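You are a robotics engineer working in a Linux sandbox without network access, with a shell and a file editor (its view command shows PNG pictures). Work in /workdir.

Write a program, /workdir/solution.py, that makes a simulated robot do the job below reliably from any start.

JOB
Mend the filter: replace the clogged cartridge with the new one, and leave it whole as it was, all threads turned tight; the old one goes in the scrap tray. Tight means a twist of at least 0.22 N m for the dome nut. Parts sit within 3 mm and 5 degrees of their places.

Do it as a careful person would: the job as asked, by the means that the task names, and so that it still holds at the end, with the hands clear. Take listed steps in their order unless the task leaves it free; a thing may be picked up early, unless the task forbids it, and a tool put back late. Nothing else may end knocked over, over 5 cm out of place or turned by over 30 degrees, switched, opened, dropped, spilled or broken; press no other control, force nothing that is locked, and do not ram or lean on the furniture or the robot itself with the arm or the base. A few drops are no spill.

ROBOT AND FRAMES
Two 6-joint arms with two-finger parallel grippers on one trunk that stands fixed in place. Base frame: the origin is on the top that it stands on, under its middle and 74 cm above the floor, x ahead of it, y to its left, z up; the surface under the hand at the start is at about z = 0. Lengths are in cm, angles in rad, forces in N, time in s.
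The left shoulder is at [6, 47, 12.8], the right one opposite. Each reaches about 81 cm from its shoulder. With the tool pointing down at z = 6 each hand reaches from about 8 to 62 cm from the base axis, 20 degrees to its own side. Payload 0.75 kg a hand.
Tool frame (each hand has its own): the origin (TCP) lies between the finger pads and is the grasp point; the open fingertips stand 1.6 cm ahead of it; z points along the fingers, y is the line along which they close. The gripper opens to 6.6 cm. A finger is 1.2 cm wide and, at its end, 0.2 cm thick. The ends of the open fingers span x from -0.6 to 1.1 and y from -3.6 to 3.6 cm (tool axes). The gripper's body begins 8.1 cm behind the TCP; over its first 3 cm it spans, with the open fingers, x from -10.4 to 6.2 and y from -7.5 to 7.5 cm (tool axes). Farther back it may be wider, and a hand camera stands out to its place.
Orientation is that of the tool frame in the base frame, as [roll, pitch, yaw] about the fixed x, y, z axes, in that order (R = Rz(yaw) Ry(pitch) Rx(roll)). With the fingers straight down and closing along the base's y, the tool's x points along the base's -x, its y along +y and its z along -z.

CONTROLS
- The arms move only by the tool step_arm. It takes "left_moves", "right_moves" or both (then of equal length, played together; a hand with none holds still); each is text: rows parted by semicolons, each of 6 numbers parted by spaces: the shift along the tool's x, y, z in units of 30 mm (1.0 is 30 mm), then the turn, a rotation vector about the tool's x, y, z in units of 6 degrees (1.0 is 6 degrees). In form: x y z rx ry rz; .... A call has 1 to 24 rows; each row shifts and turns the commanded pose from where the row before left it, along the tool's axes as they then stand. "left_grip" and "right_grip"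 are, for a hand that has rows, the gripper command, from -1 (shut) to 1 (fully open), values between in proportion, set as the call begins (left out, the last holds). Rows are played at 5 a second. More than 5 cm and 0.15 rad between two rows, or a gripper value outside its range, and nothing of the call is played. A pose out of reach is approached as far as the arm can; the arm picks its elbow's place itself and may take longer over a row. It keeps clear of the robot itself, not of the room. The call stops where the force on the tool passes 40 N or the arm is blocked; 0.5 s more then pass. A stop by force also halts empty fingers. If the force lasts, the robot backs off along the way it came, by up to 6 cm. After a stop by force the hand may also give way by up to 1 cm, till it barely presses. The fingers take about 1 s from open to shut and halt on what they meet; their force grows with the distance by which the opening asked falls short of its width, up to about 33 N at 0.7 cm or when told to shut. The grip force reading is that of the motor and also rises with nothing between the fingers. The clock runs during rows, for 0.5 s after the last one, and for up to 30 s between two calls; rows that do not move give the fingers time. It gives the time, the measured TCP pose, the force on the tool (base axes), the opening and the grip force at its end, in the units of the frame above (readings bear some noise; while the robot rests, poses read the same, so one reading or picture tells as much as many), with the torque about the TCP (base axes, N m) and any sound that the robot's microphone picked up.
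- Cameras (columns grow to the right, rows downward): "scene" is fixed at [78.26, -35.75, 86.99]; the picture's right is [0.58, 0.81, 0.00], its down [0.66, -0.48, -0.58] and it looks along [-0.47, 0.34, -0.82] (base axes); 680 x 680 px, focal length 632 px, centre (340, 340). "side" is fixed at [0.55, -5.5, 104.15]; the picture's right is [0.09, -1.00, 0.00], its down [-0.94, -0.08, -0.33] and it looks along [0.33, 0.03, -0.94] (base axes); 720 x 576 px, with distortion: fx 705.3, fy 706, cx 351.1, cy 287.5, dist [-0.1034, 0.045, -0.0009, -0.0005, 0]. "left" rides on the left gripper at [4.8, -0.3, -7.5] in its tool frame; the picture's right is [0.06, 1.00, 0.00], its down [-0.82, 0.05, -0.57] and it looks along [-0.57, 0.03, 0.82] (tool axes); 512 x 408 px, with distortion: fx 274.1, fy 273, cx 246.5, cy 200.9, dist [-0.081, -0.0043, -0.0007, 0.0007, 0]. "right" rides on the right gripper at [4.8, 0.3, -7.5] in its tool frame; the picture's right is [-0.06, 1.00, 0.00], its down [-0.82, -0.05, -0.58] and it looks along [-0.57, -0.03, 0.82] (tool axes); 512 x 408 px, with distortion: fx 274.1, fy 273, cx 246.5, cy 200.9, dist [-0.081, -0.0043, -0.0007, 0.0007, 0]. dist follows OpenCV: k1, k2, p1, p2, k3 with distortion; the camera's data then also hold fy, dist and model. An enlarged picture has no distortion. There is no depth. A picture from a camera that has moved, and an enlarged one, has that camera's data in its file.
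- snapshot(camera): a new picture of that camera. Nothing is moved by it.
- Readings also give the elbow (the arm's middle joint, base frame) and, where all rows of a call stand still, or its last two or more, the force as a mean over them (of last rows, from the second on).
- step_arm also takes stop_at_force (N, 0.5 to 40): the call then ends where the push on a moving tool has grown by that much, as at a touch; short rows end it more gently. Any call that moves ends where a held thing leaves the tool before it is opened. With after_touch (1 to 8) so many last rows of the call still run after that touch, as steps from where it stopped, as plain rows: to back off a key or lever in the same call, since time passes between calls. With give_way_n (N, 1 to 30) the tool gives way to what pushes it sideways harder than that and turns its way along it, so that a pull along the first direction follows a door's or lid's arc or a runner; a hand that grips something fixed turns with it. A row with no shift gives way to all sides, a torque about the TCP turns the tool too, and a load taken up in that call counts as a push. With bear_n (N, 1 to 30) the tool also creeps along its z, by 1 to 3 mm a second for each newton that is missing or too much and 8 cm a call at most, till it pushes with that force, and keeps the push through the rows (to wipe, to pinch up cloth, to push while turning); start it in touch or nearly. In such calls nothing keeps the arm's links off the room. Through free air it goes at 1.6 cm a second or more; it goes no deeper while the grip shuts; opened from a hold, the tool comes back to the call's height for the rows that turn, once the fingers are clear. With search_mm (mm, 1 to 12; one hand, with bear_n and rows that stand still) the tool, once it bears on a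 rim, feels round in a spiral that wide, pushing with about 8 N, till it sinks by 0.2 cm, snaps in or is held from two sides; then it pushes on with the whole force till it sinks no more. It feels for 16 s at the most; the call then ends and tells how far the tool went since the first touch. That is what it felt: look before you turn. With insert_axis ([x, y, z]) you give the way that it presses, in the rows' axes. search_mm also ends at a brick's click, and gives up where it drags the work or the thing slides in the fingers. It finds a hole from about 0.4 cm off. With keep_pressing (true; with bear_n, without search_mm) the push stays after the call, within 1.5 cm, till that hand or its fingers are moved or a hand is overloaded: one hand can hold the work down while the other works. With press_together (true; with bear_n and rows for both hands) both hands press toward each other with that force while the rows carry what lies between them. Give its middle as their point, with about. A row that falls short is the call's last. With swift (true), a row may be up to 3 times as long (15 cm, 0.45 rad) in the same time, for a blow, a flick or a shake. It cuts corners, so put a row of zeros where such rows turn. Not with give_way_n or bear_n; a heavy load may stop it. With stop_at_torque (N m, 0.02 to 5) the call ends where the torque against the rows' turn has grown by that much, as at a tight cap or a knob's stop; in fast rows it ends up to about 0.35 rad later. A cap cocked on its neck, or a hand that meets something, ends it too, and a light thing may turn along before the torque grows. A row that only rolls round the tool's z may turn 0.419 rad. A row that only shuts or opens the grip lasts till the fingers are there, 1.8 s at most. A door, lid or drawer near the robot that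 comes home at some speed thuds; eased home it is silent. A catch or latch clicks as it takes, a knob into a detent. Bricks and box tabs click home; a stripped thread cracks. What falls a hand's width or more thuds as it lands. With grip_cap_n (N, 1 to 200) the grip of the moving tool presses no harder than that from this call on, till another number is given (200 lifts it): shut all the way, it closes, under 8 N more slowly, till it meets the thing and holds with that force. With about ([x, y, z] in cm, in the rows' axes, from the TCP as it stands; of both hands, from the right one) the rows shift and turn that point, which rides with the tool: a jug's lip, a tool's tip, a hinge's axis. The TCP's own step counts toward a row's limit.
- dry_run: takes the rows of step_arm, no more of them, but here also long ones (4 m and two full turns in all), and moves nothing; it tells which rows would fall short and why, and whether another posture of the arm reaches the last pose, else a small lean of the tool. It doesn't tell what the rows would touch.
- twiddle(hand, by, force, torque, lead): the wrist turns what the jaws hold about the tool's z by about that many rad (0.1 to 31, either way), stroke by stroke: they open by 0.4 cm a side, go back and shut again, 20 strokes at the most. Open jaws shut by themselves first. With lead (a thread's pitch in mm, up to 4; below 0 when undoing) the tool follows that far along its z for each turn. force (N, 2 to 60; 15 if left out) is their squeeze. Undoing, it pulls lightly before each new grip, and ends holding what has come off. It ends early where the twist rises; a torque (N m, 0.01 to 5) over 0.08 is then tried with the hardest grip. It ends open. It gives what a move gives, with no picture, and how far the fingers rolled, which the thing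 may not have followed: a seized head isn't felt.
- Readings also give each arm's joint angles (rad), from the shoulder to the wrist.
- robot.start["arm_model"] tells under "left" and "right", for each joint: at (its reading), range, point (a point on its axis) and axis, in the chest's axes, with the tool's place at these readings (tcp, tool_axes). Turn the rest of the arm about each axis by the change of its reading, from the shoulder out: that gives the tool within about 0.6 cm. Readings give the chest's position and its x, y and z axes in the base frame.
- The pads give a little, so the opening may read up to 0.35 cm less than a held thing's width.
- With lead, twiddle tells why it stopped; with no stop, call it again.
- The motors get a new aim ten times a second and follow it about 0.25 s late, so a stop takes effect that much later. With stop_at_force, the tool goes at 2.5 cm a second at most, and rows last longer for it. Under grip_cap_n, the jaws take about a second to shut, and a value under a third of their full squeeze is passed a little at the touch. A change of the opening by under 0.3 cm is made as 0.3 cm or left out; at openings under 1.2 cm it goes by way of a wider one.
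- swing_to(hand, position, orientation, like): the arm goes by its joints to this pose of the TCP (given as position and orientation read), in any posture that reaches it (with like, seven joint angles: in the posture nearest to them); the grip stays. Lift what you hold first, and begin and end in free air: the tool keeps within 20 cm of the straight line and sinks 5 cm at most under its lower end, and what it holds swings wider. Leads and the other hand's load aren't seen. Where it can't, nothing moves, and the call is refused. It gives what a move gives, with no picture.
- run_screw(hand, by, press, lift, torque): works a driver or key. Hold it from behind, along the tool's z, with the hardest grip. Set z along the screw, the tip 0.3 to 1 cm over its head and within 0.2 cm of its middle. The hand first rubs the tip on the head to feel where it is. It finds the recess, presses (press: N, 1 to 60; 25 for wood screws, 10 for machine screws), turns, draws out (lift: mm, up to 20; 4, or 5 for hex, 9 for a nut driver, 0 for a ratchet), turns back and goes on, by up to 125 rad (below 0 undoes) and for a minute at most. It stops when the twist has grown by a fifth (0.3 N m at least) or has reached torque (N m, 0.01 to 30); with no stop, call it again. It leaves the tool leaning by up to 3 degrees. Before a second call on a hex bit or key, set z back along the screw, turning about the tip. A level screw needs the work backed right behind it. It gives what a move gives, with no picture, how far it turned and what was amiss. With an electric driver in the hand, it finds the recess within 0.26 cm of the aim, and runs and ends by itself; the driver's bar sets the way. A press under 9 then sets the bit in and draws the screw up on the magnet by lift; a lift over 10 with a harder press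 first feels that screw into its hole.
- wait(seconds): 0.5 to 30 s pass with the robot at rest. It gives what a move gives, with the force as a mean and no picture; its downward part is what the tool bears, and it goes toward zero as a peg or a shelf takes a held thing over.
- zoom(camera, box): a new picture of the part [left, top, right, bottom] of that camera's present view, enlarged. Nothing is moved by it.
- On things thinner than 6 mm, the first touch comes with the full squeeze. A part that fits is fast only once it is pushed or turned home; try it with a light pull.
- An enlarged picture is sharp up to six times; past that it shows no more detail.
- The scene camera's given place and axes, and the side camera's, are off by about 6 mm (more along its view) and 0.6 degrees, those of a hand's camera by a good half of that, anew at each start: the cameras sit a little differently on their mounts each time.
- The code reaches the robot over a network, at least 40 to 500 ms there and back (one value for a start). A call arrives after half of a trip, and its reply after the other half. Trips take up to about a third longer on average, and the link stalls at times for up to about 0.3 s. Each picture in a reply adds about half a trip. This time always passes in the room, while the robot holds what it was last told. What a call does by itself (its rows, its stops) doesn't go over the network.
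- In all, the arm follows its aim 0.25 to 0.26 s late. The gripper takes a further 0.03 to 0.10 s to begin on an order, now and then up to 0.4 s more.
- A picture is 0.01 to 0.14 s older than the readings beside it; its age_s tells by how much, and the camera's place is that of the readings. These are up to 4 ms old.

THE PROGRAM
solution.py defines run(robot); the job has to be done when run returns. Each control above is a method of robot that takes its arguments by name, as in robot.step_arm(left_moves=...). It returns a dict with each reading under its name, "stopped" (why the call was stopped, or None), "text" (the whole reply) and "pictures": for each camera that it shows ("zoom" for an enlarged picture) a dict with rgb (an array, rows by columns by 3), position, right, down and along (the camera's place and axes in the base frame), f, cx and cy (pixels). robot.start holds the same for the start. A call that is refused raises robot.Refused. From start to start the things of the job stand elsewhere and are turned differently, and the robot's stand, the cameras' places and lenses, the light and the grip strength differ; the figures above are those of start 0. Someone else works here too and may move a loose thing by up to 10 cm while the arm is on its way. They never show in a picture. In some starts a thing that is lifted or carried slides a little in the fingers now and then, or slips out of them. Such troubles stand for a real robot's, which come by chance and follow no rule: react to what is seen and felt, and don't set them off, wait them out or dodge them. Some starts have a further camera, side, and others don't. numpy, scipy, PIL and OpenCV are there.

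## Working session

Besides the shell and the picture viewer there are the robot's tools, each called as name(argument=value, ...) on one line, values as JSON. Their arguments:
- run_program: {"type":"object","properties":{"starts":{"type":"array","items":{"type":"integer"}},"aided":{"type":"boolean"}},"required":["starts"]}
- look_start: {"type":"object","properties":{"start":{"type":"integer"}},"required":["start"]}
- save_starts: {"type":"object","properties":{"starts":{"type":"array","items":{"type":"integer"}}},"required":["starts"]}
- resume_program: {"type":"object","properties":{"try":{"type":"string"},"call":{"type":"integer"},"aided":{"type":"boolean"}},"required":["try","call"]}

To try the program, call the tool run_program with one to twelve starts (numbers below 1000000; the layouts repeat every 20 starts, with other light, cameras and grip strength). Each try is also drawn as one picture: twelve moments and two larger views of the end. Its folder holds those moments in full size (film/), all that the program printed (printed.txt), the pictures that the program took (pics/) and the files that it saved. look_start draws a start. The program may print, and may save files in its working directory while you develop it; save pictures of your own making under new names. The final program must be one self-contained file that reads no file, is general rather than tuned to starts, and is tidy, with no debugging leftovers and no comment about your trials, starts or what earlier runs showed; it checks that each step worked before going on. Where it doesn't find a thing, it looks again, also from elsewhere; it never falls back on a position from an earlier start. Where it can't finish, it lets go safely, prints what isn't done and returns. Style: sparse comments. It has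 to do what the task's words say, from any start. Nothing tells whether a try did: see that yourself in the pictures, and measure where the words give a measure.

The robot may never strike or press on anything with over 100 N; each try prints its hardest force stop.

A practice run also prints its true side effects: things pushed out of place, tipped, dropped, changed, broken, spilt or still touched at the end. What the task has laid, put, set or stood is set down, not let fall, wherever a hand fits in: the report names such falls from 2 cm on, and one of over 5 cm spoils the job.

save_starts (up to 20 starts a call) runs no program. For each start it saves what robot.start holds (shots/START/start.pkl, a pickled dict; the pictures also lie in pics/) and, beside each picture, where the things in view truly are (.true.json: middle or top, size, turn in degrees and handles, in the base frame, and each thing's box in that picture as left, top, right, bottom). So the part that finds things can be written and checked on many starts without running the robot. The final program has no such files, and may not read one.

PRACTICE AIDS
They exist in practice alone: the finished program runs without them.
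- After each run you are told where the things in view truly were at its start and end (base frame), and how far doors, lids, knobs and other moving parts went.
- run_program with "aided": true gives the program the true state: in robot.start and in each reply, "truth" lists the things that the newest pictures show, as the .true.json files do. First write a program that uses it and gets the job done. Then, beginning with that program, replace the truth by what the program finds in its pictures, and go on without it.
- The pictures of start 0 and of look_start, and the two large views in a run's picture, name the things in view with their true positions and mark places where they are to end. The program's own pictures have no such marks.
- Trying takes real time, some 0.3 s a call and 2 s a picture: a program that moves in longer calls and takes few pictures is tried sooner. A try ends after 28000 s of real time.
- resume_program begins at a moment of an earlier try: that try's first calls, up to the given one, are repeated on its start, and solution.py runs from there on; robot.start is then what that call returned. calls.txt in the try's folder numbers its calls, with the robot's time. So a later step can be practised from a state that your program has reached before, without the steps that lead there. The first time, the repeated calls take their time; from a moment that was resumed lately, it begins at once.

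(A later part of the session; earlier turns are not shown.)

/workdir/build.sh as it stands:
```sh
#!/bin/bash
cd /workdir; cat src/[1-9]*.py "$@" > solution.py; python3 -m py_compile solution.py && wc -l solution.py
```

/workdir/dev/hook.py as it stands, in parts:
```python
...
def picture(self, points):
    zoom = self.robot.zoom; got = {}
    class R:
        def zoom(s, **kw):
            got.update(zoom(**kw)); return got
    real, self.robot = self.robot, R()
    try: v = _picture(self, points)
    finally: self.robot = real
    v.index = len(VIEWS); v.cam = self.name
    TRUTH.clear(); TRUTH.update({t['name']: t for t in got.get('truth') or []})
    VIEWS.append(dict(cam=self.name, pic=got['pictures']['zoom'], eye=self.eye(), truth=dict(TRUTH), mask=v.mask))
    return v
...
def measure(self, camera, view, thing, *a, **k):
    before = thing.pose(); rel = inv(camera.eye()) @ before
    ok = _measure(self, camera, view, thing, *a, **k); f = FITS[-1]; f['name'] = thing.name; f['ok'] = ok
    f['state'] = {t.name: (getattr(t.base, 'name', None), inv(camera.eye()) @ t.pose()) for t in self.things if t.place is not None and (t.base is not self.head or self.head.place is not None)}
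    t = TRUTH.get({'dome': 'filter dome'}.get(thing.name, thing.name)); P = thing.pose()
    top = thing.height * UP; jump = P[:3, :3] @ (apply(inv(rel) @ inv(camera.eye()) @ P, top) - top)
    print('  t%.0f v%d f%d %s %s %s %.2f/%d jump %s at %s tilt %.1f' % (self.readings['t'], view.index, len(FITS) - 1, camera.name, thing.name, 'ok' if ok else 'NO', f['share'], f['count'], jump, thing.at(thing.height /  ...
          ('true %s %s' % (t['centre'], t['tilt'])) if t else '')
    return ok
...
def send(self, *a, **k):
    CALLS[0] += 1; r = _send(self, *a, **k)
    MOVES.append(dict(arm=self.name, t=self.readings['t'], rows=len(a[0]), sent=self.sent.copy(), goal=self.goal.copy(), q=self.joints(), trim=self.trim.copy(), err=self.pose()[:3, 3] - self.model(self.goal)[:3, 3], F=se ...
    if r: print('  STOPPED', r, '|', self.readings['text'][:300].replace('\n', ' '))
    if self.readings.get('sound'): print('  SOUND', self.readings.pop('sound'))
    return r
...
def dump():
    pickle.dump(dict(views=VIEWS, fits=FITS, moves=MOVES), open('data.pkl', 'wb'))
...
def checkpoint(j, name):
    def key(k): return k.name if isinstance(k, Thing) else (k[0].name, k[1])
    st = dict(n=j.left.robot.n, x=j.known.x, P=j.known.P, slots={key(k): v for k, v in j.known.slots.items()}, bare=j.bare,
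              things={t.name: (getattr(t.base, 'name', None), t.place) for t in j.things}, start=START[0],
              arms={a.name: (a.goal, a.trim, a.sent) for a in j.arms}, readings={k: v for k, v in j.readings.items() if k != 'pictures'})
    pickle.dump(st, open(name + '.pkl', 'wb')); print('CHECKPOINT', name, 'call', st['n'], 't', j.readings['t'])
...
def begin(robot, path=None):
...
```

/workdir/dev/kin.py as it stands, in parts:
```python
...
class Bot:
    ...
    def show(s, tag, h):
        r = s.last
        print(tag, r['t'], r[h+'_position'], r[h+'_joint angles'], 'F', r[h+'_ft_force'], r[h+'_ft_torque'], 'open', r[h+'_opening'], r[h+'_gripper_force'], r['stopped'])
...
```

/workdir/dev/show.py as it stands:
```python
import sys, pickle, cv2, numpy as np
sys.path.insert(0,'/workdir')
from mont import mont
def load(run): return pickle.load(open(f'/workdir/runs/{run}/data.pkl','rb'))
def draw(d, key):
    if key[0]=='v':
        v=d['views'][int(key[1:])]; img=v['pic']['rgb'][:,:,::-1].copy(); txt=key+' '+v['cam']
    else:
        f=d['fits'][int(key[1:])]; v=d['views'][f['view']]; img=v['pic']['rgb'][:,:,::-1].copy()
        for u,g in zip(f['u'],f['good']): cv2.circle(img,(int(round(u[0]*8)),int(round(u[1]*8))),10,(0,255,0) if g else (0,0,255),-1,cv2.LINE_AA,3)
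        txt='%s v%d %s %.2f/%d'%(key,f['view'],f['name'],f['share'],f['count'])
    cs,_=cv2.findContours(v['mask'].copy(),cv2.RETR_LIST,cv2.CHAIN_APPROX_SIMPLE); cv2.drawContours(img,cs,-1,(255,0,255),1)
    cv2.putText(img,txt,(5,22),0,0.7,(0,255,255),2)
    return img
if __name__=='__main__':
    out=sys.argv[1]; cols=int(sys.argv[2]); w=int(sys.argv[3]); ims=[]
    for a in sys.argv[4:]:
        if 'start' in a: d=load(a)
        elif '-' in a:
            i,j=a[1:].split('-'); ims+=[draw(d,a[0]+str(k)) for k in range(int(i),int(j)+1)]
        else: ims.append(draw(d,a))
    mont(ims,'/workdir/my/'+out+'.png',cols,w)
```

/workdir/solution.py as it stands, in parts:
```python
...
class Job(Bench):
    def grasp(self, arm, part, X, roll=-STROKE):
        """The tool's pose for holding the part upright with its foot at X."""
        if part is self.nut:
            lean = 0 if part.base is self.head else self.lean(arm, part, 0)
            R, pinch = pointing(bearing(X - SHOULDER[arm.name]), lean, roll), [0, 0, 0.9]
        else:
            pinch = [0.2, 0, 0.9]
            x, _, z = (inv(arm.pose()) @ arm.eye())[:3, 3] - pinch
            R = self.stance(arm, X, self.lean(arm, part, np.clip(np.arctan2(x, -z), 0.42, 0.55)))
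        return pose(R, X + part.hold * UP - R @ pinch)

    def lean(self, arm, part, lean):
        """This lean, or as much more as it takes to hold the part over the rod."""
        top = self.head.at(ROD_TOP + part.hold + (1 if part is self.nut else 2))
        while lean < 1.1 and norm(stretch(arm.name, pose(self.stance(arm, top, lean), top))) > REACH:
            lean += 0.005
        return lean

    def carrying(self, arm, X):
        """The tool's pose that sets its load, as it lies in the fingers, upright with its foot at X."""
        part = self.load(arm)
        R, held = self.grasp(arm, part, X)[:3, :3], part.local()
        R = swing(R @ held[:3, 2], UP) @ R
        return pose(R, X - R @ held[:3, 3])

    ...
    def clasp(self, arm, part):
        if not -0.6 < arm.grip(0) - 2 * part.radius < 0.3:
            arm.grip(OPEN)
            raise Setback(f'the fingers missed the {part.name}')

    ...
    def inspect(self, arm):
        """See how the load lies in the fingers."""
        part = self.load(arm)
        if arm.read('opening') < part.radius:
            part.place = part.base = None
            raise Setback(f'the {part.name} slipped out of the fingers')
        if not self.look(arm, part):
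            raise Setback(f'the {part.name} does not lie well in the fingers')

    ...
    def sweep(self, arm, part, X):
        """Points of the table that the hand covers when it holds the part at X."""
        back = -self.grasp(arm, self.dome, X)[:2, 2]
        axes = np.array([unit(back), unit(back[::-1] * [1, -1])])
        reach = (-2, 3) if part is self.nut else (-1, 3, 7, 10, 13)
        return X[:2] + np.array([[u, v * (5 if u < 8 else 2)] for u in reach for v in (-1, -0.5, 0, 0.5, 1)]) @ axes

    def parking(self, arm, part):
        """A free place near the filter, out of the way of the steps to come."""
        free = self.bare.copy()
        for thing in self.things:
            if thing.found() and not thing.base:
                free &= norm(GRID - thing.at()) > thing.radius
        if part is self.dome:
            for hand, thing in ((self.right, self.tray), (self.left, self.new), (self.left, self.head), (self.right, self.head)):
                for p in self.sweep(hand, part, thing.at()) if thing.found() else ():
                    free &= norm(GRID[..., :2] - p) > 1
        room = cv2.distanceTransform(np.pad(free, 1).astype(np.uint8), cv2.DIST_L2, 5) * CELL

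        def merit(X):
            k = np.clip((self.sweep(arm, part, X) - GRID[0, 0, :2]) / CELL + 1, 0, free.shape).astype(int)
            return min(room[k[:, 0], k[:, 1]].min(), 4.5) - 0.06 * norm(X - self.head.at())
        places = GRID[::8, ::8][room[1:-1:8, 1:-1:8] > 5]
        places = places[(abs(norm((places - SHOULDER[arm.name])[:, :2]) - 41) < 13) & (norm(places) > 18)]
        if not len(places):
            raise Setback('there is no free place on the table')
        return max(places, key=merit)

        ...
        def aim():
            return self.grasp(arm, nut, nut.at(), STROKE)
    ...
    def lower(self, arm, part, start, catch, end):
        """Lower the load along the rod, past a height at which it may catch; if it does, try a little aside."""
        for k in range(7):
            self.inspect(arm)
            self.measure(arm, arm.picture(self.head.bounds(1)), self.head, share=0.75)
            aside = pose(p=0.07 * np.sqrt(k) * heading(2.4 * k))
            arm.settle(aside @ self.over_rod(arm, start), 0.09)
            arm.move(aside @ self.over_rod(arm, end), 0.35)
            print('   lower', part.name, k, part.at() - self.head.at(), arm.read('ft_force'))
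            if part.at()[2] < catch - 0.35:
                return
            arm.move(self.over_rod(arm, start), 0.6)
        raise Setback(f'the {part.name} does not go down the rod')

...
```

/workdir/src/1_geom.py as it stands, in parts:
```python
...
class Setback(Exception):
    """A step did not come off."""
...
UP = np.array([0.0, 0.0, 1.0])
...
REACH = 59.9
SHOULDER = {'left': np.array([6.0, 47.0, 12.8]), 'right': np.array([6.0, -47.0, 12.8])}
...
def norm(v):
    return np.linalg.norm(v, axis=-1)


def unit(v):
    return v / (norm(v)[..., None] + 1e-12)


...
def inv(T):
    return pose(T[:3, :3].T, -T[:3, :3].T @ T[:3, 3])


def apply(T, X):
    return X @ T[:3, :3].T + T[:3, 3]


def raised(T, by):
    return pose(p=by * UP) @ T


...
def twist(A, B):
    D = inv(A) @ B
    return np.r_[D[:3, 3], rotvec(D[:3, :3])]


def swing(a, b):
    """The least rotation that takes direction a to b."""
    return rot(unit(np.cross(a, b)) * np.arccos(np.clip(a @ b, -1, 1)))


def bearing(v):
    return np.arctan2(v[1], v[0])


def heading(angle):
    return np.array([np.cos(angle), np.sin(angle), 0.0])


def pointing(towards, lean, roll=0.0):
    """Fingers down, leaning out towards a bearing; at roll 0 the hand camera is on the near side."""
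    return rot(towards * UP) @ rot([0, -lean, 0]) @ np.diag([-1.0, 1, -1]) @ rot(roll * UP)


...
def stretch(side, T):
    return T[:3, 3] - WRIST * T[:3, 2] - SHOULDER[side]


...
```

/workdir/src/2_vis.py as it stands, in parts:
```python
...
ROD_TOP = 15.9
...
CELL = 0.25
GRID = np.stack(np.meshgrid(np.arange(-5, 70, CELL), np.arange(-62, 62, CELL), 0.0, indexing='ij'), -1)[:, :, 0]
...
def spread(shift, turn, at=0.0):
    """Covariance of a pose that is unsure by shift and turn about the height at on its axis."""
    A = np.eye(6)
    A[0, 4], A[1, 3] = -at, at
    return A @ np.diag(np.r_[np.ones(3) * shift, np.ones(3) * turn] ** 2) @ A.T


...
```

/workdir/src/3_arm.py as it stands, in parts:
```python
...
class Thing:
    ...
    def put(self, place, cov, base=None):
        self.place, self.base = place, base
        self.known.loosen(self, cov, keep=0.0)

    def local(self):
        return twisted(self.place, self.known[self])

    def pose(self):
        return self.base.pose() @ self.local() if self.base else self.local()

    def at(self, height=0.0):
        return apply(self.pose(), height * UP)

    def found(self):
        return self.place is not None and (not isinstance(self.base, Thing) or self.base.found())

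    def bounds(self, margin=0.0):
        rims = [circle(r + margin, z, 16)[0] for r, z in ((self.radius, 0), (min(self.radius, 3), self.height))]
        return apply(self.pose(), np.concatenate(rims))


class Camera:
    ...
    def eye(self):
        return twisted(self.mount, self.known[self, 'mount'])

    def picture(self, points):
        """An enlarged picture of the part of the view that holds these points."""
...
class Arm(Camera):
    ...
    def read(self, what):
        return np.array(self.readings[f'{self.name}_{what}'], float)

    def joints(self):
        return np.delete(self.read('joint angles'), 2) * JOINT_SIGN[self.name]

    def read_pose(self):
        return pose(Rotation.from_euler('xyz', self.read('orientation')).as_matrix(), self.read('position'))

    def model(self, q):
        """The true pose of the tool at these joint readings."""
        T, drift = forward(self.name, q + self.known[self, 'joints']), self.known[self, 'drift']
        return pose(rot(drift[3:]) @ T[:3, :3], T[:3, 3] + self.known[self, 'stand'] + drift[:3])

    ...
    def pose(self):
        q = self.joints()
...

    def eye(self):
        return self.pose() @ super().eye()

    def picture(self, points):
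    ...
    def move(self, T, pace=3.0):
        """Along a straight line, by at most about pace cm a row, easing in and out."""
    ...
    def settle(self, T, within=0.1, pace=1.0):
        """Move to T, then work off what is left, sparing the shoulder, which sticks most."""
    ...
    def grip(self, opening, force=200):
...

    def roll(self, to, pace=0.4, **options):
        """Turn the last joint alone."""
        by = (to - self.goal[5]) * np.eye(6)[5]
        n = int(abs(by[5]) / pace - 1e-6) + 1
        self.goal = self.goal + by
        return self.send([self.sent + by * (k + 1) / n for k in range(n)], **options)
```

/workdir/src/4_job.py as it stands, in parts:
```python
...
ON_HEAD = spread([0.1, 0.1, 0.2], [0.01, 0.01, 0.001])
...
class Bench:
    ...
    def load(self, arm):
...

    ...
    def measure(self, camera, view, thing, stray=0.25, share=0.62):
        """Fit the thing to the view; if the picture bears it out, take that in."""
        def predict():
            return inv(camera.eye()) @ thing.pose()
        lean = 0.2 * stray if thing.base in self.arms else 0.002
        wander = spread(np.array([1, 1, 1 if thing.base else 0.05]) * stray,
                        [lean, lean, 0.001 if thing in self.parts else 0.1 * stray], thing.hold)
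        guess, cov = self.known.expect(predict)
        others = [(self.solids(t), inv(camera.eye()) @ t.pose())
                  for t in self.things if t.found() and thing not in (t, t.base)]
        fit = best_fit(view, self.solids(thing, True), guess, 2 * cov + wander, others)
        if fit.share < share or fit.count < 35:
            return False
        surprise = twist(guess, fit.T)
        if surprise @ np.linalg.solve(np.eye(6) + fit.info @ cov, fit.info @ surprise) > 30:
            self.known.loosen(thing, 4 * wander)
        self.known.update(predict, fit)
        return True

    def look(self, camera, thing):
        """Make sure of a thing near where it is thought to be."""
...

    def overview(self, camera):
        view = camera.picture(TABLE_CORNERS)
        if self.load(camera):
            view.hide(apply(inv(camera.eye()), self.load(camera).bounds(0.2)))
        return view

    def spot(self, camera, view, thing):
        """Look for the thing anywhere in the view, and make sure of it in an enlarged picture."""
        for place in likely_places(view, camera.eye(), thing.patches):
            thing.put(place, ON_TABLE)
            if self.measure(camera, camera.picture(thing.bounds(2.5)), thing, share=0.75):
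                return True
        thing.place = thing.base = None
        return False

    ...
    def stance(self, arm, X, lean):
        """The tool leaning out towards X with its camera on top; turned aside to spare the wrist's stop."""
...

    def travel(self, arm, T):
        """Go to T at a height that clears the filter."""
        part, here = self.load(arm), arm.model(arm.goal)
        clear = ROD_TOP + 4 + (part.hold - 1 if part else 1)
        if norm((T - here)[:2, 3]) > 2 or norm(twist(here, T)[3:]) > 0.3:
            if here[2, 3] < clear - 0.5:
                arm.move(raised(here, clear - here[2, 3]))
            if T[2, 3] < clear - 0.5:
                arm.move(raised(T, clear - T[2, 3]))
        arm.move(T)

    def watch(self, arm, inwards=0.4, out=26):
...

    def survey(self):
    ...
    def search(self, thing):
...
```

View /workdir/my/b2.png

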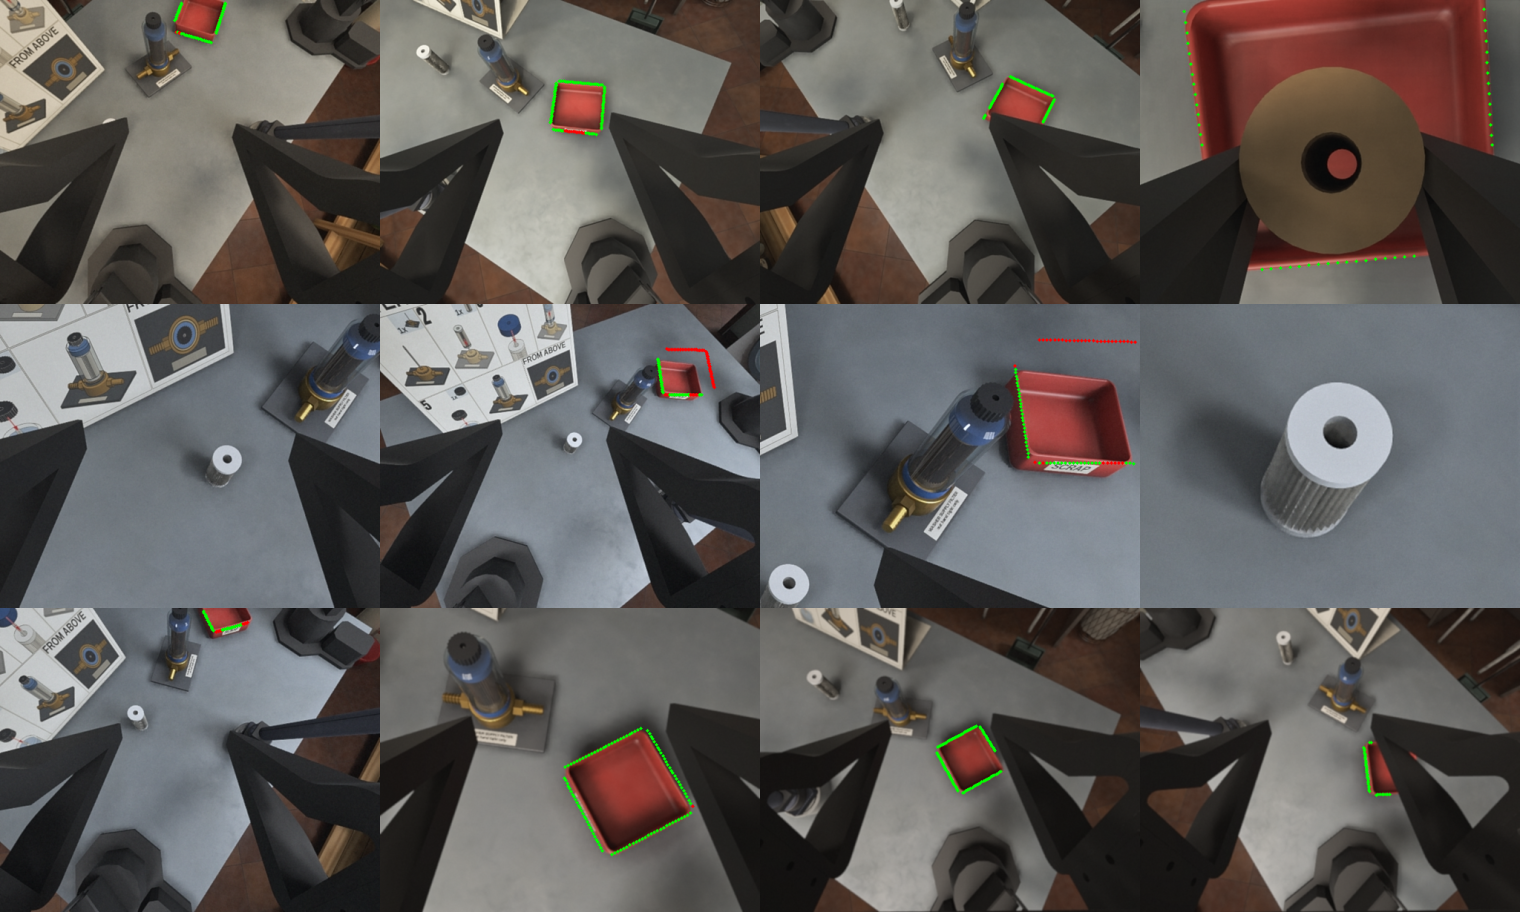

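```bash
cd /workdir; python3 - <<'E'
p='src/4_job.py'; s=open(p).read()
s=s.replace("""            return False
        surprise = twist(guess, fit.T)
""","""            return False
        if thing is self.tray:
            fit.info /= 50
        surprise = twist(guess, fit.T)
""")
s=s.replace("""    def overview(self, camera):""","""    def confirm(self, camera, thing):
        if not self.look(camera, thing):
            thing.lose()
            raise Setback(f'the {thing.name} is not where it was thought to be')

    def overview(self, camera):""")
s=s.replace("""        thing.place = thing.base = None
        return False""","""        thing.lose()
        return False""")
s=s.replace("""    def travel(self, arm, T):
        \"\"\"Go to T at a height that clears the filter.\"\"\"
        part, here = self.load(arm), arm.model(arm.goal)
        clear = ROD_TOP + 4 + (part.hold - 1 if part else 1)
        if norm((T - here)[:2, 3]) > 2 or norm(twist(here, T)[3:]) > 0.3:
            if here[2, 3] < clear - 0.5:
                arm.move(raised(here, clear - here[2, 3]))
            if T[2, 3] < clear - 0.5:
                arm.move(raised(T, clear - T[2, 3]))
        arm.move(T)
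""","""    def rise_over(self, arm, T):
        \"\"\"Go to a height over T at which the hand and its load clear the filter.\"\"\"
        part = self.load(arm)
        short = ROD_TOP + 4 + (part.hold - 1 if part else 1) - T[2, 3]
        if short > 0.5:
            arm.move(raised(T, short))

    def travel(self, arm, T):
        here = arm.model(arm.goal)
        if norm((T - here)[:2, 3]) > 2 or norm(twist(here, T)[3:]) > 0.3:
            self.rise_over(arm, here)
            self.rise_over(arm, T)
        arm.move(T)
""")
open(p,'w').write(s)
p='src/3_arm.py'; s=open(p).read()
s=s.replace("""    def local(self):""","""    def lose(self):
        self.place = self.base = None

    def local(self):""")
s=s.replace("""    def roll(self, to, pace=0.4, **options):""","""    def roll(self, to, **options):""").replace("abs(by[5]) / pace - 1e-6","abs(by[5]) / 0.4")
open(p,'w').write(s)
E
cat > src/5_work.py <<'E'
# ---------------------------------------------------------------- handling

OPEN = 6.6
FIRM, LIGHT, FAINT = 200, 8, 5
STROKE = 2.85
LEAD = 0.1 / (2 * np.pi)
THREAD = 0.6


class Job(Bench):
    def grasp(self, arm, part, X, roll=-STROKE):
        """The tool's pose for holding the part upright with its foot at X."""
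        if part is self.nut:
            lean = 0 if part.base is self.head else self.lean(arm, part, 0)
            R, pinch = pointing(bearing(X - SHOULDER[arm.name]), lean, roll), [0, 0, 0.9]
        else:
            pinch = [0.2, 0, 0.9]
            x, _, z = (inv(arm.pose()) @ arm.eye())[:3, 3] - pinch
            R = self.stance(arm, X, self.lean(arm, part, np.clip(np.arctan2(x, -z), 0.42, 0.55)))
        return pose(R, X + part.hold * UP - R @ pinch)

    def lean(self, arm, part, lean):
        """This lean, or as much more as it takes to hold the part over the rod."""
        top = self.head.at(ROD_TOP + part.hold + (1 if part is self.nut else 2))
        while lean < 1.1 and norm(stretch(arm.name, pose(self.stance(arm, top, lean), top))) > REACH:
            lean += 0.005
        return lean

    def carrying(self, arm, X):
        """The tool's pose that sets its load, as it lies in the fingers, upright with its foot at X."""
        part = self.load(arm)
        R, held = self.grasp(arm, part, X)[:3, :3], part.local()
        R = swing(R @ held[:3, 2], UP) @ R
        return pose(R, X - R @ held[:3, 3])

    def over_rod(self, arm, z):
        return self.carrying(arm, self.head.at(z))

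    def approach(self, arm, thing, aim, heights):
        """Come down on aim() by way of these heights, looking at the thing from each."""
        self.travel(arm, raised(aim(), heights[0]))
        for height, lower in zip(heights, [*heights[1:], 0]):
            before = thing.at()
            self.confirm(arm, thing)
            if norm(thing.at() - before) > 1 + height / 3:
                raise Setback(f'the {thing.name} has moved')
            if height:
                arm.settle(raised(aim(), height), 0.12 + height / 25)
            arm.settle(raised(aim(), lower), 0.12 + lower / 10, 0.6 + lower / 3)

    def holds(self, arm, part):
        return -0.6 < arm.read('opening') - 2 * part.radius < 0.3

    def inspect(self, arm):
        """See how the load lies in the fingers."""
        part = self.load(arm)
        if not (self.holds(arm, part) and self.look(arm, part)):
            raise Setback(f'the {part.name} has slipped')

    def take(self, arm, part):
        if part is self.nut and part.base is self.head:
            self.unscrew(arm)
        else:
            self.approach(arm, part.base or part, lambda: self.grasp(arm, part, part.at()), (11, 4, 0))
            arm.grip(0)
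        if not self.holds(arm, part):
            raise Setback(f'the fingers missed the {part.name}')
        rise = ROD_TOP + 1.2 - part.at()[2] if part.base is self.head else 2
        part.put(inv(arm.pose()) @ part.pose(), spread(0.12, [0.02, 0.02, 0.001], part.hold), arm)
        arm.move(raised(arm.model(arm.goal), rise), 0.7)
        arm.grip(0)
        self.inspect(arm)

    def release(self, arm, place, cov, base=None):
        part = self.load(arm)
        arm.grip(min(2 * part.radius + 1.5, OPEN))
        part.put(place, cov, base)
        arm.move(raised(arm.pose(), part.height - part.hold + 3), 1.0)
        arm.grip(OPEN)

    def set_down(self, arm, X):
        part = self.load(arm)
        self.travel(arm, self.carrying(arm, X + 4.5 * UP))
        self.inspect(arm)
        arm.settle(self.carrying(arm, X + 1.2 * UP), 0.2, 1.0)
        arm.move(self.carrying(arm, X - 0.2 * UP), 0.3)
        self.release(arm, pose(p=np.r_[part.at()[:2], X[2]]), spread([0.25, 0.25, 0.02], 0.001))
        self.confirm(arm, part)

    def sweep(self, arm, part, X):
        """Points of the table that the hand covers when it holds the part at X."""
        back = -self.grasp(arm, self.dome, X)[:2, 2]
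        axes = np.array([unit(back), unit(back[::-1] * [1, -1])])
        reach = (-2, 3) if part is self.nut else (-1, 3, 7, 10, 13)
        return X[:2] + np.array([[u, v * (5 if u < 8 else 2)] for u in reach for v in (-1, -0.5, 0, 0.5, 1)]) @ axes

    def parking(self, arm, part):
        """A free place near the filter, out of the way of the steps to come."""
        free = self.bare.copy()
        for thing in self.things:
            if thing.found() and not thing.base:
                free &= norm(GRID - thing.at()) > thing.radius
                if part is self.dome:
                    for hand in self.arms if thing is self.head else [self.nearest(thing)]:
                        for p in self.sweep(hand, thing, thing.at()):
                            free &= norm(GRID[..., :2] - p) > 1
        room = cv2.distanceTransform(np.pad(free, 1).astype(np.uint8), cv2.DIST_L2, 5) * CELL

        def merit(X):
            k = np.clip((self.sweep(arm, part, X) - GRID[0, 0, :2]) / CELL + 1, 0, free.shape).astype(int)
            return min(room[k[:, 0], k[:, 1]].min(), 4.5) - 0.06 * norm(X - self.head.at())
        places = GRID[::8, ::8][room[1:-1:8, 1:-1:8] > 5]
        places = places[(abs(norm((places - SHOULDER[arm.name])[:, :2]) - 41) < 13) & (norm(places) > 18)]
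        if not len(places):
            raise Setback('there is no free place on the table')
        return max(places, key=merit)

    def park(self, arm, part):
        self.set_down(arm, self.parking(arm, part))

    def scrap(self, arm, part):
        self.travel(arm, self.carrying(arm, self.tray.at(5.5)))
        self.confirm(arm, self.tray)
        arm.move(self.carrying(arm, self.tray.at(5)))
        self.set_down(arm, self.tray.at(0.4))
        self.confirm(arm, self.tray)

    def lower(self, arm, part, start, catch, end):
        """Lower the load along the rod, past a height at which it may catch; if it does, try a little aside."""
        for k in range(7):
            self.inspect(arm)
            self.measure(arm, arm.picture(self.head.bounds(1)), self.head, share=0.75)
            aside = pose(p=0.07 * np.sqrt(k) * heading(2.4 * k))
            arm.settle(aside @ self.over_rod(arm, start), 0.09)
            arm.move(aside @ self.over_rod(arm, end), 0.35)
            if part.at()[2] < catch - 0.35:
                return
            arm.move(self.over_rod(arm, start), 0.6)
        raise Setback(f'the {part.name} does not go down the rod')

    def fit(self, arm, part):
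        over = self.over_rod(arm, ROD_TOP + (4 if part is self.nut else 2.5))
        self.travel(arm, over if part is self.nut else pose(p=-8 * unit(over[:3, 0] * [1, 1, 0])) @ over)
        self.confirm(arm, self.head)
        arm.move(self.over_rod(arm, ROD_TOP + 2.5))
        if part is self.nut:
            arm.move(self.over_rod(arm, ROD_TOP + 1.2), 1.0)
            self.lower(arm, part, ROD_TOP + 0.7, ROD_TOP + 0.05, part.seat + 0.2)
            arm.roll(STROKE, stop_at_torque=0.12)
        elif part is self.dome:
            self.lower(arm, part, 15, 14, 12.9)
            arm.move(self.over_rod(arm, 7), 0.8)
            self.lower(arm, part, 6.5, 4.8, part.seat - 0.4)
        else:
            self.lower(arm, part, ROD_TOP + 0.7, ROD_TOP - 0.1, ROD_TOP - 1.2)
            arm.move(self.over_rod(arm, part.seat + 1.2), 0.8)
            self.lower(arm, part, part.seat + 1, part.seat + 0.7, part.seat - 0.25)
        self.release(arm, pose(p=(part.seat + 0.5 * (part is self.nut)) * UP), ON_HEAD, self.head)
        self.look(arm, self.head)
        self.look(arm, part)

    def on_nut(self, arm, roll):
        return self.grasp(arm, self.nut, self.head.at(max(self.nut.seat, self.nut.place[2, 3] - 0.2)), roll)

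    def regrip(self, arm, roll, force):
        """Take the nut anew with the wrist rolled back."""
        for _ in range(3):
            arm.grip(5)
            arm.roll(roll)
            self.confirm(arm, self.head)
            arm.settle(self.on_nut(arm, roll), 0.15)
            arm.grip(0, force)
            if self.holds(arm, self.nut):
                return
        raise Setback('the fingers missed the dome nut')

    def stroke(self, arm, roll, force, **options):
        """Turn the nut from -roll to roll; tells whether it went freely all the way."""
        self.regrip(arm, -roll, force)
        stopped = arm.roll(roll, **options)
        if not self.holds(arm, self.nut):
            return False
        self.nut.place = raised(self.nut.place, -LEAD * (arm.goal[5] + roll))
        return not stopped

    def gauge_nut(self, arm):
        """See how high the nut is on its thread, and put the count of turns right if it is far off."""
        nut = self.nut
        nut.put(nut.place, spread([0.03, 0.03, 0.4], [0.01, 0.01, 0.001]), self.head)
        self.look(arm, nut)
        counted, seen = nut.place[2, 3], np.clip(nut.local()[2, 3], nut.seat, nut.seat + THREAD)
        nut.put(pose(p=(seen if abs(seen - counted) > 0.22 else counted) * UP), ON_HEAD, self.head)

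    def unscrew(self, arm):
        nut, free = self.nut, False
        self.approach(arm, self.head, lambda: self.on_nut(arm, STROKE), (7, 2.5))
        for _ in range(16):
            last = nut.place[2, 3] > nut.seat + THREAD - 0.07
            if last:
                arm.grip(5)
                self.look(arm, self.head)
                self.gauge_nut(arm)
            free = self.stroke(arm, -STROKE, LIGHT if free and not last else FIRM)
            if nut.place[2, 3] > nut.seat + THREAD + 0.02:
                arm.grip(0, FAINT)
                return
        raise Setback('the dome nut does not come loose')

    def firm_up(self, arm, enough):
        """Twist the nut in small steps with the whole grip; tells the most torque that it took."""
        self.regrip(arm, -STROKE, FIRM)
        most = 0.0
        while most < enough and arm.goal[5] < 0.5 - STROKE and self.holds(arm, self.nut):
            arm.roll(arm.goal[5] + 0.025)
            most = max(most, -arm.read('ft_torque') @ arm.read_pose()[:3, 2])
        return most

    def tighten(self, arm, nut):
        """The torque asked for leaves room for the wrist's own friction, which the reading includes."""
        self.approach(arm, self.head, lambda: self.on_nut(arm, -STROKE), (5, 2.5))
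        bears, enough = False, 0.42
        for _ in range(16):
            if not bears and self.stroke(arm, STROKE, LIGHT, stop_at_torque=0.12) and nut.place[2, 3] > nut.seat - 0.05:
                continue
            torque = self.firm_up(arm, enough)
            arm.grip(5)
            self.look(arm, self.head)
            self.gauge_nut(arm)
            if torque >= enough:
                break
            bears = torque > 0.25
            enough = max(enough - 0.03 * bears, 0.34)
        else:
            raise Setback('the dome nut does not get tight')
        arm.move(raised(arm.pose(), 4), 1.0)
        arm.grip(OPEN)
        if nut.place[2, 3] > nut.seat + 0.3:
            self.unscrew(arm)
            raise Setback('the dome nut binds on its thread')
        self.tight = True

    def nearest(self, thing):
        return min(self.arms, key=lambda arm: norm(thing.at() - SHOULDER[arm.name]))

    def hand_for(self, part):
        if part.base is self.head:
            arm = self.nearest(self.tray)
            if part is self.nut or part is not self.old and self.lean(arm, self.dome, 0) > 0.55:
                arm = self.nearest(self.head)
            self.hands[part] = arm
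        elif part not in self.hands or not part.base and norm(part.at() - SHOULDER[self.hands[part].name]) > 58:
            self.hands[part] = self.nearest(part)
        return self.hands[part]

    def parked(self, part):
        return not part.base

    def scrapped(self, part):
        return not part.base and abs(apply(inv(self.tray.pose()), part.at(part.height / 2))[:2]).max() < 6

    def seated(self, part):
        off, leeway = part.local()[:3, 3] - part.seat * UP, THREAD * (part is self.nut)
        return part.base is self.head and norm(off[:2]) < 0.24 and off[2] < 0.3 + leeway

    def recover(self):
        """Back off after a setback, and see where a part that has left the fingers has got to."""
        for arm in self.arms:
            part = self.load(arm)
            if part and self.holds(arm, part):
                self.rise_over(arm, arm.model(arm.goal))
                continue
            by_rod = part and self.head.found() and norm((part.at() - self.head.at())[:2]) < 2
            if part:
                part.lose()
            arm.grip(OPEN)
            self.rise_over(arm, arm.model(arm.goal))
            if by_rod:
                part.put(pose(p=(part.seat + 0.4 * (part is self.nut)) * UP), ON_HEAD, self.head)
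                self.confirm(arm, part)

    def step(self, part, action, done):
        for _ in range(8):
            try:
                if self.upset:
                    self.upset = False
                    self.recover()
                for thing in (self.head, self.tray, part):
                    self.search(thing)
                if done(part):
                    return
                arm = self.hand_for(part)
                self.watch(self.left if arm is self.right else self.right)
                if part.base is not arm and action != self.tighten:
                    self.take(arm, part)
                action(arm, part)
            except Setback as why:
                print(f'Setback: {why}.')
                self.upset = True
        raise Setback(f'too many setbacks with the {part.name}')

    def mend(self):
        self.hands, self.upset, self.tight = {}, False, False
        self.todo = [(f'take off the {part.name}', part, self.park, self.parked)
                     for part in (self.nut, self.dome, self.disc)]
        self.todo += [('scrap the clogged cartridge', self.old, self.scrap, self.scrapped)]
        self.todo += [(f'fit the {part.name}', part, self.fit, self.seated) for part in self.parts[1:]]
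        self.todo += [('tighten the dome nut', self.nut, self.tighten, lambda nut: self.tight)]
        self.survey()
        while self.todo:
            self.step(*self.todo[0][1:])
            del self.todo[0]

    def let_go(self):
        for arm in self.arms:
            try:
                if self.load(arm) and self.holds(arm, self.load(arm)):
                    self.park(arm, self.load(arm))
                arm.grip(OPEN)
                self.watch(arm)
            except Setback as why:
                print(f'The {arm.name} hand is not clear: {why}.')


E
cat > src/6_run.py <<'E'
def run(robot):
    job = Job(robot)
    try:
        job.mend()
        print('The filter is mended.')
    except Setback as why:
        print(f'Given up: {why}. Not done: ' + ', '.join(step[0] for step in job.todo) + '.')
    job.let_go()
E
cat > dev/full.py <<'E'


_lower = Job.lower
def lower(self, arm, part, *a):
    n = len(FITS); _lower(self, arm, part, *a); print('   lower', part.name, a, 'fits', len(FITS) - n, part.at() - self.head.at(), arm.read('ft_force'))
Job.lower = lower
_step = Job.step
def step(self, part, action, done):
    print('STEP', action.__name__, part.name, 't', self.readings['t'], 'call', self.left.robot.n)
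    checkpoint(self, action.__name__ + '_' + part.name.split()[0 if 'cart' in part.name else -1])
    _step(self, part, action, done)
    t = TRUTH.get({'dome': 'filter dome'}.get(part.name, part.name)); h = TRUTH.get('filter head')
    print('DONE', action.__name__, part.name, 'local', part.local()[:3, 3], 'true rel', np.subtract(t['centre'], h['centre']) if t and h else '')
Job.step = step
_firm = Job.firm_up
def firm_up(self, arm, enough):
    r = _firm(self, arm, enough); print('  FIRM', enough, '%.2f' % r, 'by %.3f' % (arm.goal[5] + STROKE), 'lag %.3f' % (arm.sent[5] - arm.joints()[5]), arm.read('opening')); return r
Job.firm_up = firm_up
_stroke = Job.stroke
def stroke(self, arm, roll, force, **k):
    r = _stroke(self, arm, roll, force, **k); t = TRUTH.get('dome nut')
    print('  STROKE', r, force, 'to %.2f' % arm.goal[5], 'count %.2f' % self.nut.place[2, 3], 'before', (t['foot_top_z'], t['yaw']) if t else '', 'M %.2f' % (arm.read('ft_torque') @ arm.read_pose()[:3, 2]), 'op', arm.read('opening')); return r
Job.stroke = stroke
_Job = Job
def run(robot):
    j = begin(robot)
    try:
        try:
            j.mend(); print('The filter is mended.')
        except Setback as why:
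            print(f'Given up: {why}. Not done: ' + ', '.join(step[0] for step in j.todo) + '.')
        j.let_go()
    finally:
        dump(); print(' ' * 2400); print('END t', j.readings['t'], 'left', [s[0] for s in j.todo])
E
sed -i "s/'yaw': 0//" dev/hook.py
python3 - <<'E'
p='/workdir/dev/hook.py'; s=open(p).read()
s=s.replace("('true %s %s' % (t['centre'], t['tilt'])) if t else '')","('true %s %s %s' % (t['centre'], t['tilt'], t['yaw'])) if t else '', thing.local()[:3, 3] if thing.base else '')")
s=s.replace("pic=got['pictures']['zoom']","pic=dict(got['pictures']['zoom'], rgb=cv2.imencode('.png', got['pictures']['zoom']['rgb'])[1])").replace("mask=v.mask))","mask=cv2.imencode('.png', v.mask)[1]))")
open(p,'w').write(s)
p='/workdir/dev/show.py'; s=open(p).read()
s=s.replace("def load(run): return pickle.load(open(f'/workdir/runs/{run}/data.pkl','rb'))","""def load(run):
    d=pickle.load(open(f'/workdir/runs/{run}/data.pkl','rb'))
    for v in d['views']:
        if v['pic']['rgb'].ndim<3: v['pic']['rgb']=cv2.imdecode(v['pic']['rgb'],1); v['mask']=cv2.imdecode(v['mask'],0)
    return d""")
open(p,'w').write(s)
E
./build.sh dev/hook.py dev/full.py; df -h /workdir | tail -1; du -sh runs
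```

```text
1327 solution.py
/dev/vda        252G  2.5G   79G   4% /
976M	runs
```

run_program(starts=[20,30], aided=true)

```text
start 20: the program ran to its end; ended at 712 s after 391 calls; force stops 0; side effects: none; picture: runs/020_start20/film.png
truly, at the start (base frame, cm): filter head middle [36.6, -4.2, 8.0], turned -110.0 degrees; new cartridge middle [33.8, 13.0, 4.0], turned -73.0 degrees; pressure disc middle [36.6, -4.2, 13.4], turned -110.0 degrees; filter dome middle [36.6, -4.2, 9.4], turned -110.0 degrees; dome nut middle [36.6, -4.2, 15.4], turned -110.0 degrees; clogged cartridge middle [36.6, -4.2, 8.8], turned -110.0 degrees; scrap top [37.0, -33.3, 0.4], turned -116.0 degrees; scrap tray middle [37.0, -33.3, 1.8], turned -116.0 degrees; filter leaflet middle [58.0, 17.3, 13.3], turned -93.0 degrees
truly, at the end (base frame, cm): filter head middle [36.6, -4.2, 8.0], turned -110.0 degrees; new cartridge middle [36.6, -4.2, 8.8], turned -82.0 degrees; pressure disc middle [36.6, -4.1, 13.4], turned -114.0 degrees; filter dome middle [36.6, -4.1, 9.4], turned -111.0 degrees; dome nut middle [36.6, -4.2, 15.4], turned 52.0 degrees; clogged cartridge middle [37.0, -33.1, 4.4], turned -140.0 degrees; scrap top [37.0, -33.3, 0.4], turned -116.0 degrees; scrap tray middle [37.0, -33.3, 1.8], turned -116.0 degrees; filter leaflet middle [58.0, 17.3, 13.3], turned -93.0 degrees
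ome nut local [ 0.    0.   14.59] true rel [0.  0.  7.4]
The filter is mended.
                                                                                                                                                                                                                                                                                                                                                                                                                                                                                                                                                                                                                                                                                                                                                                                                                                                                                                                                                                                                                                                                                                                                                                                                                                                                                                                                                                                                                                                                                                                                                                                                                                                                                                                                                                                                                                                                                                                                                                                                                                                                                                                                                                                                                                                                                                                                                                                                                 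                                                                               
END t 712.1 left []

start 30: the program ran to its end; ended at 794 s after 476 calls; force stops 0; side effects: none; picture: runs/020_start30/film.png
truly, at the start (base frame, cm): filter head middle [26.9, 12.8, 8.0], turned -86.0 degrees; new cartridge middle [21.7, 27.0, 4.0], turned -101.0 degrees; pressure disc middle [26.9, 12.8, 13.4], turned -86.0 degrees; filter dome middle [26.9, 12.8, 9.4], turned -86.0 degrees; dome nut middle [26.9, 12.8, 15.4], turned -86.0 degrees; clogged cartridge middle [26.9, 12.8, 8.8], turned -86.0 degrees; scrap top [23.3, -21.2, 0.4], turned -88.0 degrees; filter leaflet middle [47.8, 30.2, 13.3], turned -95.0 degrees; scrap tray middle [23.3, -21.2, 1.8], turned -88.0 degrees
truly, at the end (base frame, cm): filter head middle [26.8, 12.0, 8.0], turned -83.0 degrees; new cartridge middle [26.8, 11.9, 8.8], turned -110.0 degrees; pressure disc middle [26.7, 12.0, 13.4], turned -73.0 degrees; filter dome middle [26.7, 12.0, 9.4], turned -95.0 degrees; dome nut middle [26.8, 12.0, 15.4], turned -100.0 degrees; clogged cartridge middle [23.8, -21.1, 4.4], turned -102.0 degrees; scrap top [23.3, -21.2, 0.4], turned -88.0 degrees; filter leaflet middle [47.8, 30.2, 13.3], turned -95.0 degrees; scrap tray middle [23.3, -21.2, 1.8], turned -88.0 degrees
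ome nut local [ 0.    0.   14.65] true rel [0.  0.  7.4]
The filter is mended.
                                                                                                                                                                                                                                                                                                                                                                                                                                                                                                                                                                                                                                                                                                                                                                                                                                                                                                                                                                                                                                                                                                                                                                                                                                                                                                                                                                                                                                                                                                                                                                                                                                                                                                                                                                                                                                                                                                                                                                                                                                                                                                                                                                                                                                                                                                                                                                                                                 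                                                                               
END t 794.4 left []
```

```bash
cd /workdir; cat > dev/sum.sh <<'E'
#!/bin/bash
for r in "$@"; do echo "== $r"; grep -E "STROKE|FIRM|DONE|Setback|Given|STOPPED|SOUND| NO |lower|Error|Traceback" runs/$r/printed.txt | cut -c1-${W:-170}; done
E
chmod +x dev/sum.sh; dev/sum.sh 020_start20 020_start30
```

```text
== 020_start20
  STROKE True 200 to -2.85 count 14.79 before ([14.7, 16.2], -110.0) M 0.04 op 3.27
  STROKE True 8 to -2.85 count 14.88 before ([14.8, 16.3], -145.0) M 0.02 op 3.25
  STROKE True 8 to -2.85 count 14.97 before ([14.9, 16.4], 177.0) M 0.07 op 3.25
  STROKE True 8 to -2.85 count 15.06 before ([15.0, 16.5], 145.0) M 0.02 op 3.27
  STROKE True 8 to -2.85 count 15.15 before ([15.1, 16.6], 113.0) M 0.03 op 3.33
  STROKE True 8 to -2.85 count 15.24 before ([15.2, 16.7], 79.0) M 0.04 op 3.34
  STROKE True 200 to -2.85 count 15.34 before ([15.2, 16.7], 45.0) M 0.00 op 3.29
DONE park dome nut local [ 23.16 -15.87   0.  ] true rel [-12.5 -11.6  -7.2]
DONE park dome local [ 10.88 -17.95  -0.  ] true rel [-24.7 -13.8  -2.6]
DONE park pressure disc local [18.94  4.06 -0.01] true rel [-17.1   8.3  -7.4]
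DONE scrap clogged cartridge local [ 36.11 -33.06   0.42] true rel [  0.4 -28.9  -3.6]
   lower new cartridge (16.6, 15.8, 14.700000000000001) fits 2 [ 0.07 -0.02 14.8 ] [  6.8 -12.4   2.4]
   lower new cartridge (5.8, 5.5, 4.55) fits 2 [-0.05 -0.17  4.9 ] [ 2.4 -5.9  8.1]
DONE fit new cartridge local [0.04 0.07 4.9 ] true rel [0.  0.  0.8]
   lower pressure disc (16.6, 15.8, 14.700000000000001) fits 2 [-0.01  0.06 14.62] [ 2.6  1.2 -0.1]
   lower pressure disc (13.8, 13.5, 12.55) fits 2 [ 0.12  0.06 12.95] [4.4 6.2 2.7]
DONE fit pressure disc local [-0.02 -0.02 12.9 ] true rel [0.  0.1 5.4]
  t487 v73 f67 right filter head NO 0.67/155 jump [-0. -0.  0.] at [35.83 -4.11  7.95] tilt 0.2 true [36.6, -4.2, 8.0] 0 -110.0 
   lower dome (15, 14, 12.9) fits 2 [-0.16  0.02 13.15] [-3.  -3.  -2.6]
   lower dome (6.5, 4.8, 3.6) fits 2 [0.22 0.14 4.06] [3.  5.6 6.7]
DONE fit dome local [0.   0.01 4.08] true rel [0.  0.1 1.4]
   lower dome nut (16.6, 15.950000000000001, 14.899999999999999) fits 2 [ 0.02 -0.07 15.49] [ 8.7 10.7  5.5]
DONE fit dome nut local [-0.05 -0.01 15.31] true rel [0. 0. 8.]
  STROKE True 8 to 2.85 count 15.11 before ([15.3, 16.8], 47.0) M -0.03 op 3.25
  STROKE True 8 to 2.85 count 15.02 before ([15.2, 16.7], 90.0) M -0.03 op 3.25
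  STROKE True 8 to 2.85 count 14.93 before ([15.1, 16.6], 123.0) M -0.04 op 3.25
  STROKE True 8 to 2.85 count 14.84 before ([15.0, 16.5], 153.0) M -0.06 op 3.33
  STROKE True 8 to 2.85 count 14.75 before ([14.9, 16.4], -170.0) M -0.03 op 3.25
  STROKE True 8 to 2.85 count 14.66 before ([14.8, 16.3], -120.0) M -0.01 op 3.25
  STOPPED stopped in row 12 (right hand): the torque grew by the amount asked; the commanded pose is now the measured one | t: 681.2 left_position: [29.87, 36.99, 35.43] 
  STROKE False 8 to 1.49 count 14.59 before ([14.8, 16.3], -86.0) M 0.15 op 3.36
  FIRM 0.42 0.45 by 0.249 lag 0.065 3.25
DONE tighten dome nut local [ 0.    0.   14.59] true rel [0.  0.  7.4]
== 020_start30
  STROKE True 200 to -2.85 count 14.79 before ([14.7, 16.2], -86.0) M 0.05 op 3.2
  STROKE True 8 to -2.85 count 14.88 before ([14.8, 16.3], -121.0) M 0.07 op 3.26
  STROKE True 8 to -2.85 count 14.97 before ([14.9, 16.4], -158.0) M 0.02 op 3.3
  STROKE True 8 to -2.85 count 15.06 before ([15.0, 16.5], 169.0) M 0.01 op 3.37
  STROKE True 8 to -2.85 count 15.15 before ([15.1, 16.6], 133.0) M 0.05 op 3.37
  STROKE True 8 to -2.85 count 15.24 before ([15.1, 16.6], 97.0) M 0.02 op 3.26
  STROKE True 200 to -2.85 count 15.34 before ([15.2, 16.7], 59.0) M -0.01 op 3.2
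DONE park dome nut local [ 8.98 17.88 -0.  ] true rel [-19.4   5.1  -7.2]
DONE park dome local [33.27 55.84  0.01] true rel [ 4.7 42.9 -2.6]
DONE park pressure disc local [19.05 -4.1  -0.01] true rel [ -9.6 -17.2  -7.4]
DONE scrap clogged cartridge local [ 24.83 -20.94   0.4 ] true rel [ -3.1 -33.9  -3.6]
   lower new cartridge (16.6, 15.8, 14.700000000000001) fits 2 [-0.05  0.03 14.59] [ 0.9  0.4 -2.7]
   lower new cartridge (5.8, 5.5, 4.55) fits 2 [0.13 0.02 4.87] [-0.5  3.1  1.2]
DONE fit new cartridge local [0.11 0.   4.87] true rel [ 0.  -0.1  0.8]
   lower pressure disc (16.6, 15.8, 14.700000000000001) fits 4 [-0.06  0.11 14.8 ] [ 1.3 -4.6  0.6]
   lower pressure disc (13.8, 13.5, 12.55) fits 2 [-0.01  0.06 12.85] [-0.2  0.9  8.1]
DONE fit pressure disc local [ 0.01 -0.01 12.88] true rel [ 0.  -0.1  5.4]
   lower dome (15, 14, 12.9) fits 8 [-0.03  0.02 12.64] [ 1.8 -3.6 -0.1]
   lower dome (6.5, 4.8, 3.6) fits 14 [0.17 0.2  3.99] [0.3 1.9 4.1]
DONE fit dome local [-0.03 -0.1   3.99] true rel [-0.1 -0.1  1.4]
   lower dome nut (16.6, 15.950000000000001, 14.899999999999999) fits 2 [ 0.05 -0.09 15.51] [ 1.8 -3.1  8.1]
DONE fit dome nut local [ 0.03  0.04 15.3 ] true rel [0. 0. 8.]
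  STROKE True 8 to 2.85 count 15.11 before ([15.2, 16.7], 59.0) M -0.03 op 3.26
  STROKE True 8 to 2.85 count 15.02 before ([15.1, 16.6], 92.0) M -0.05 op 3.3
  STROKE True 8 to 2.85 count 14.93 before ([15.1, 16.6], 126.0) M -0.08 op 3.37
  STROKE True 8 to 2.85 count 14.84 before ([15.0, 16.5], 161.0) M -0.03 op 3.33
  STROKE True 8 to 2.85 count 14.75 before ([14.9, 16.4], -169.0) M -0.03 op 3.33
  STROKE True 8 to 2.85 count 14.66 before ([14.8, 16.3], -134.0) M -0.16 op 3.26
  STOPPED stopped in row 2 (left hand): the torque grew by the amount asked; the commanded pose is now the measured one | t: 755.4 left_position: [27.44, 13.07, 16.43] le
  STROKE False 8 to -2.73 count 14.65 before ([14.7, 16.2], -86.0) M 0.06 op 3.3
  FIRM 0.42 0.45 by 0.475 lag 0.070 3.26
DONE tighten dome nut local [ 0.    0.   14.65] true rel [0.  0.  7.4]
```

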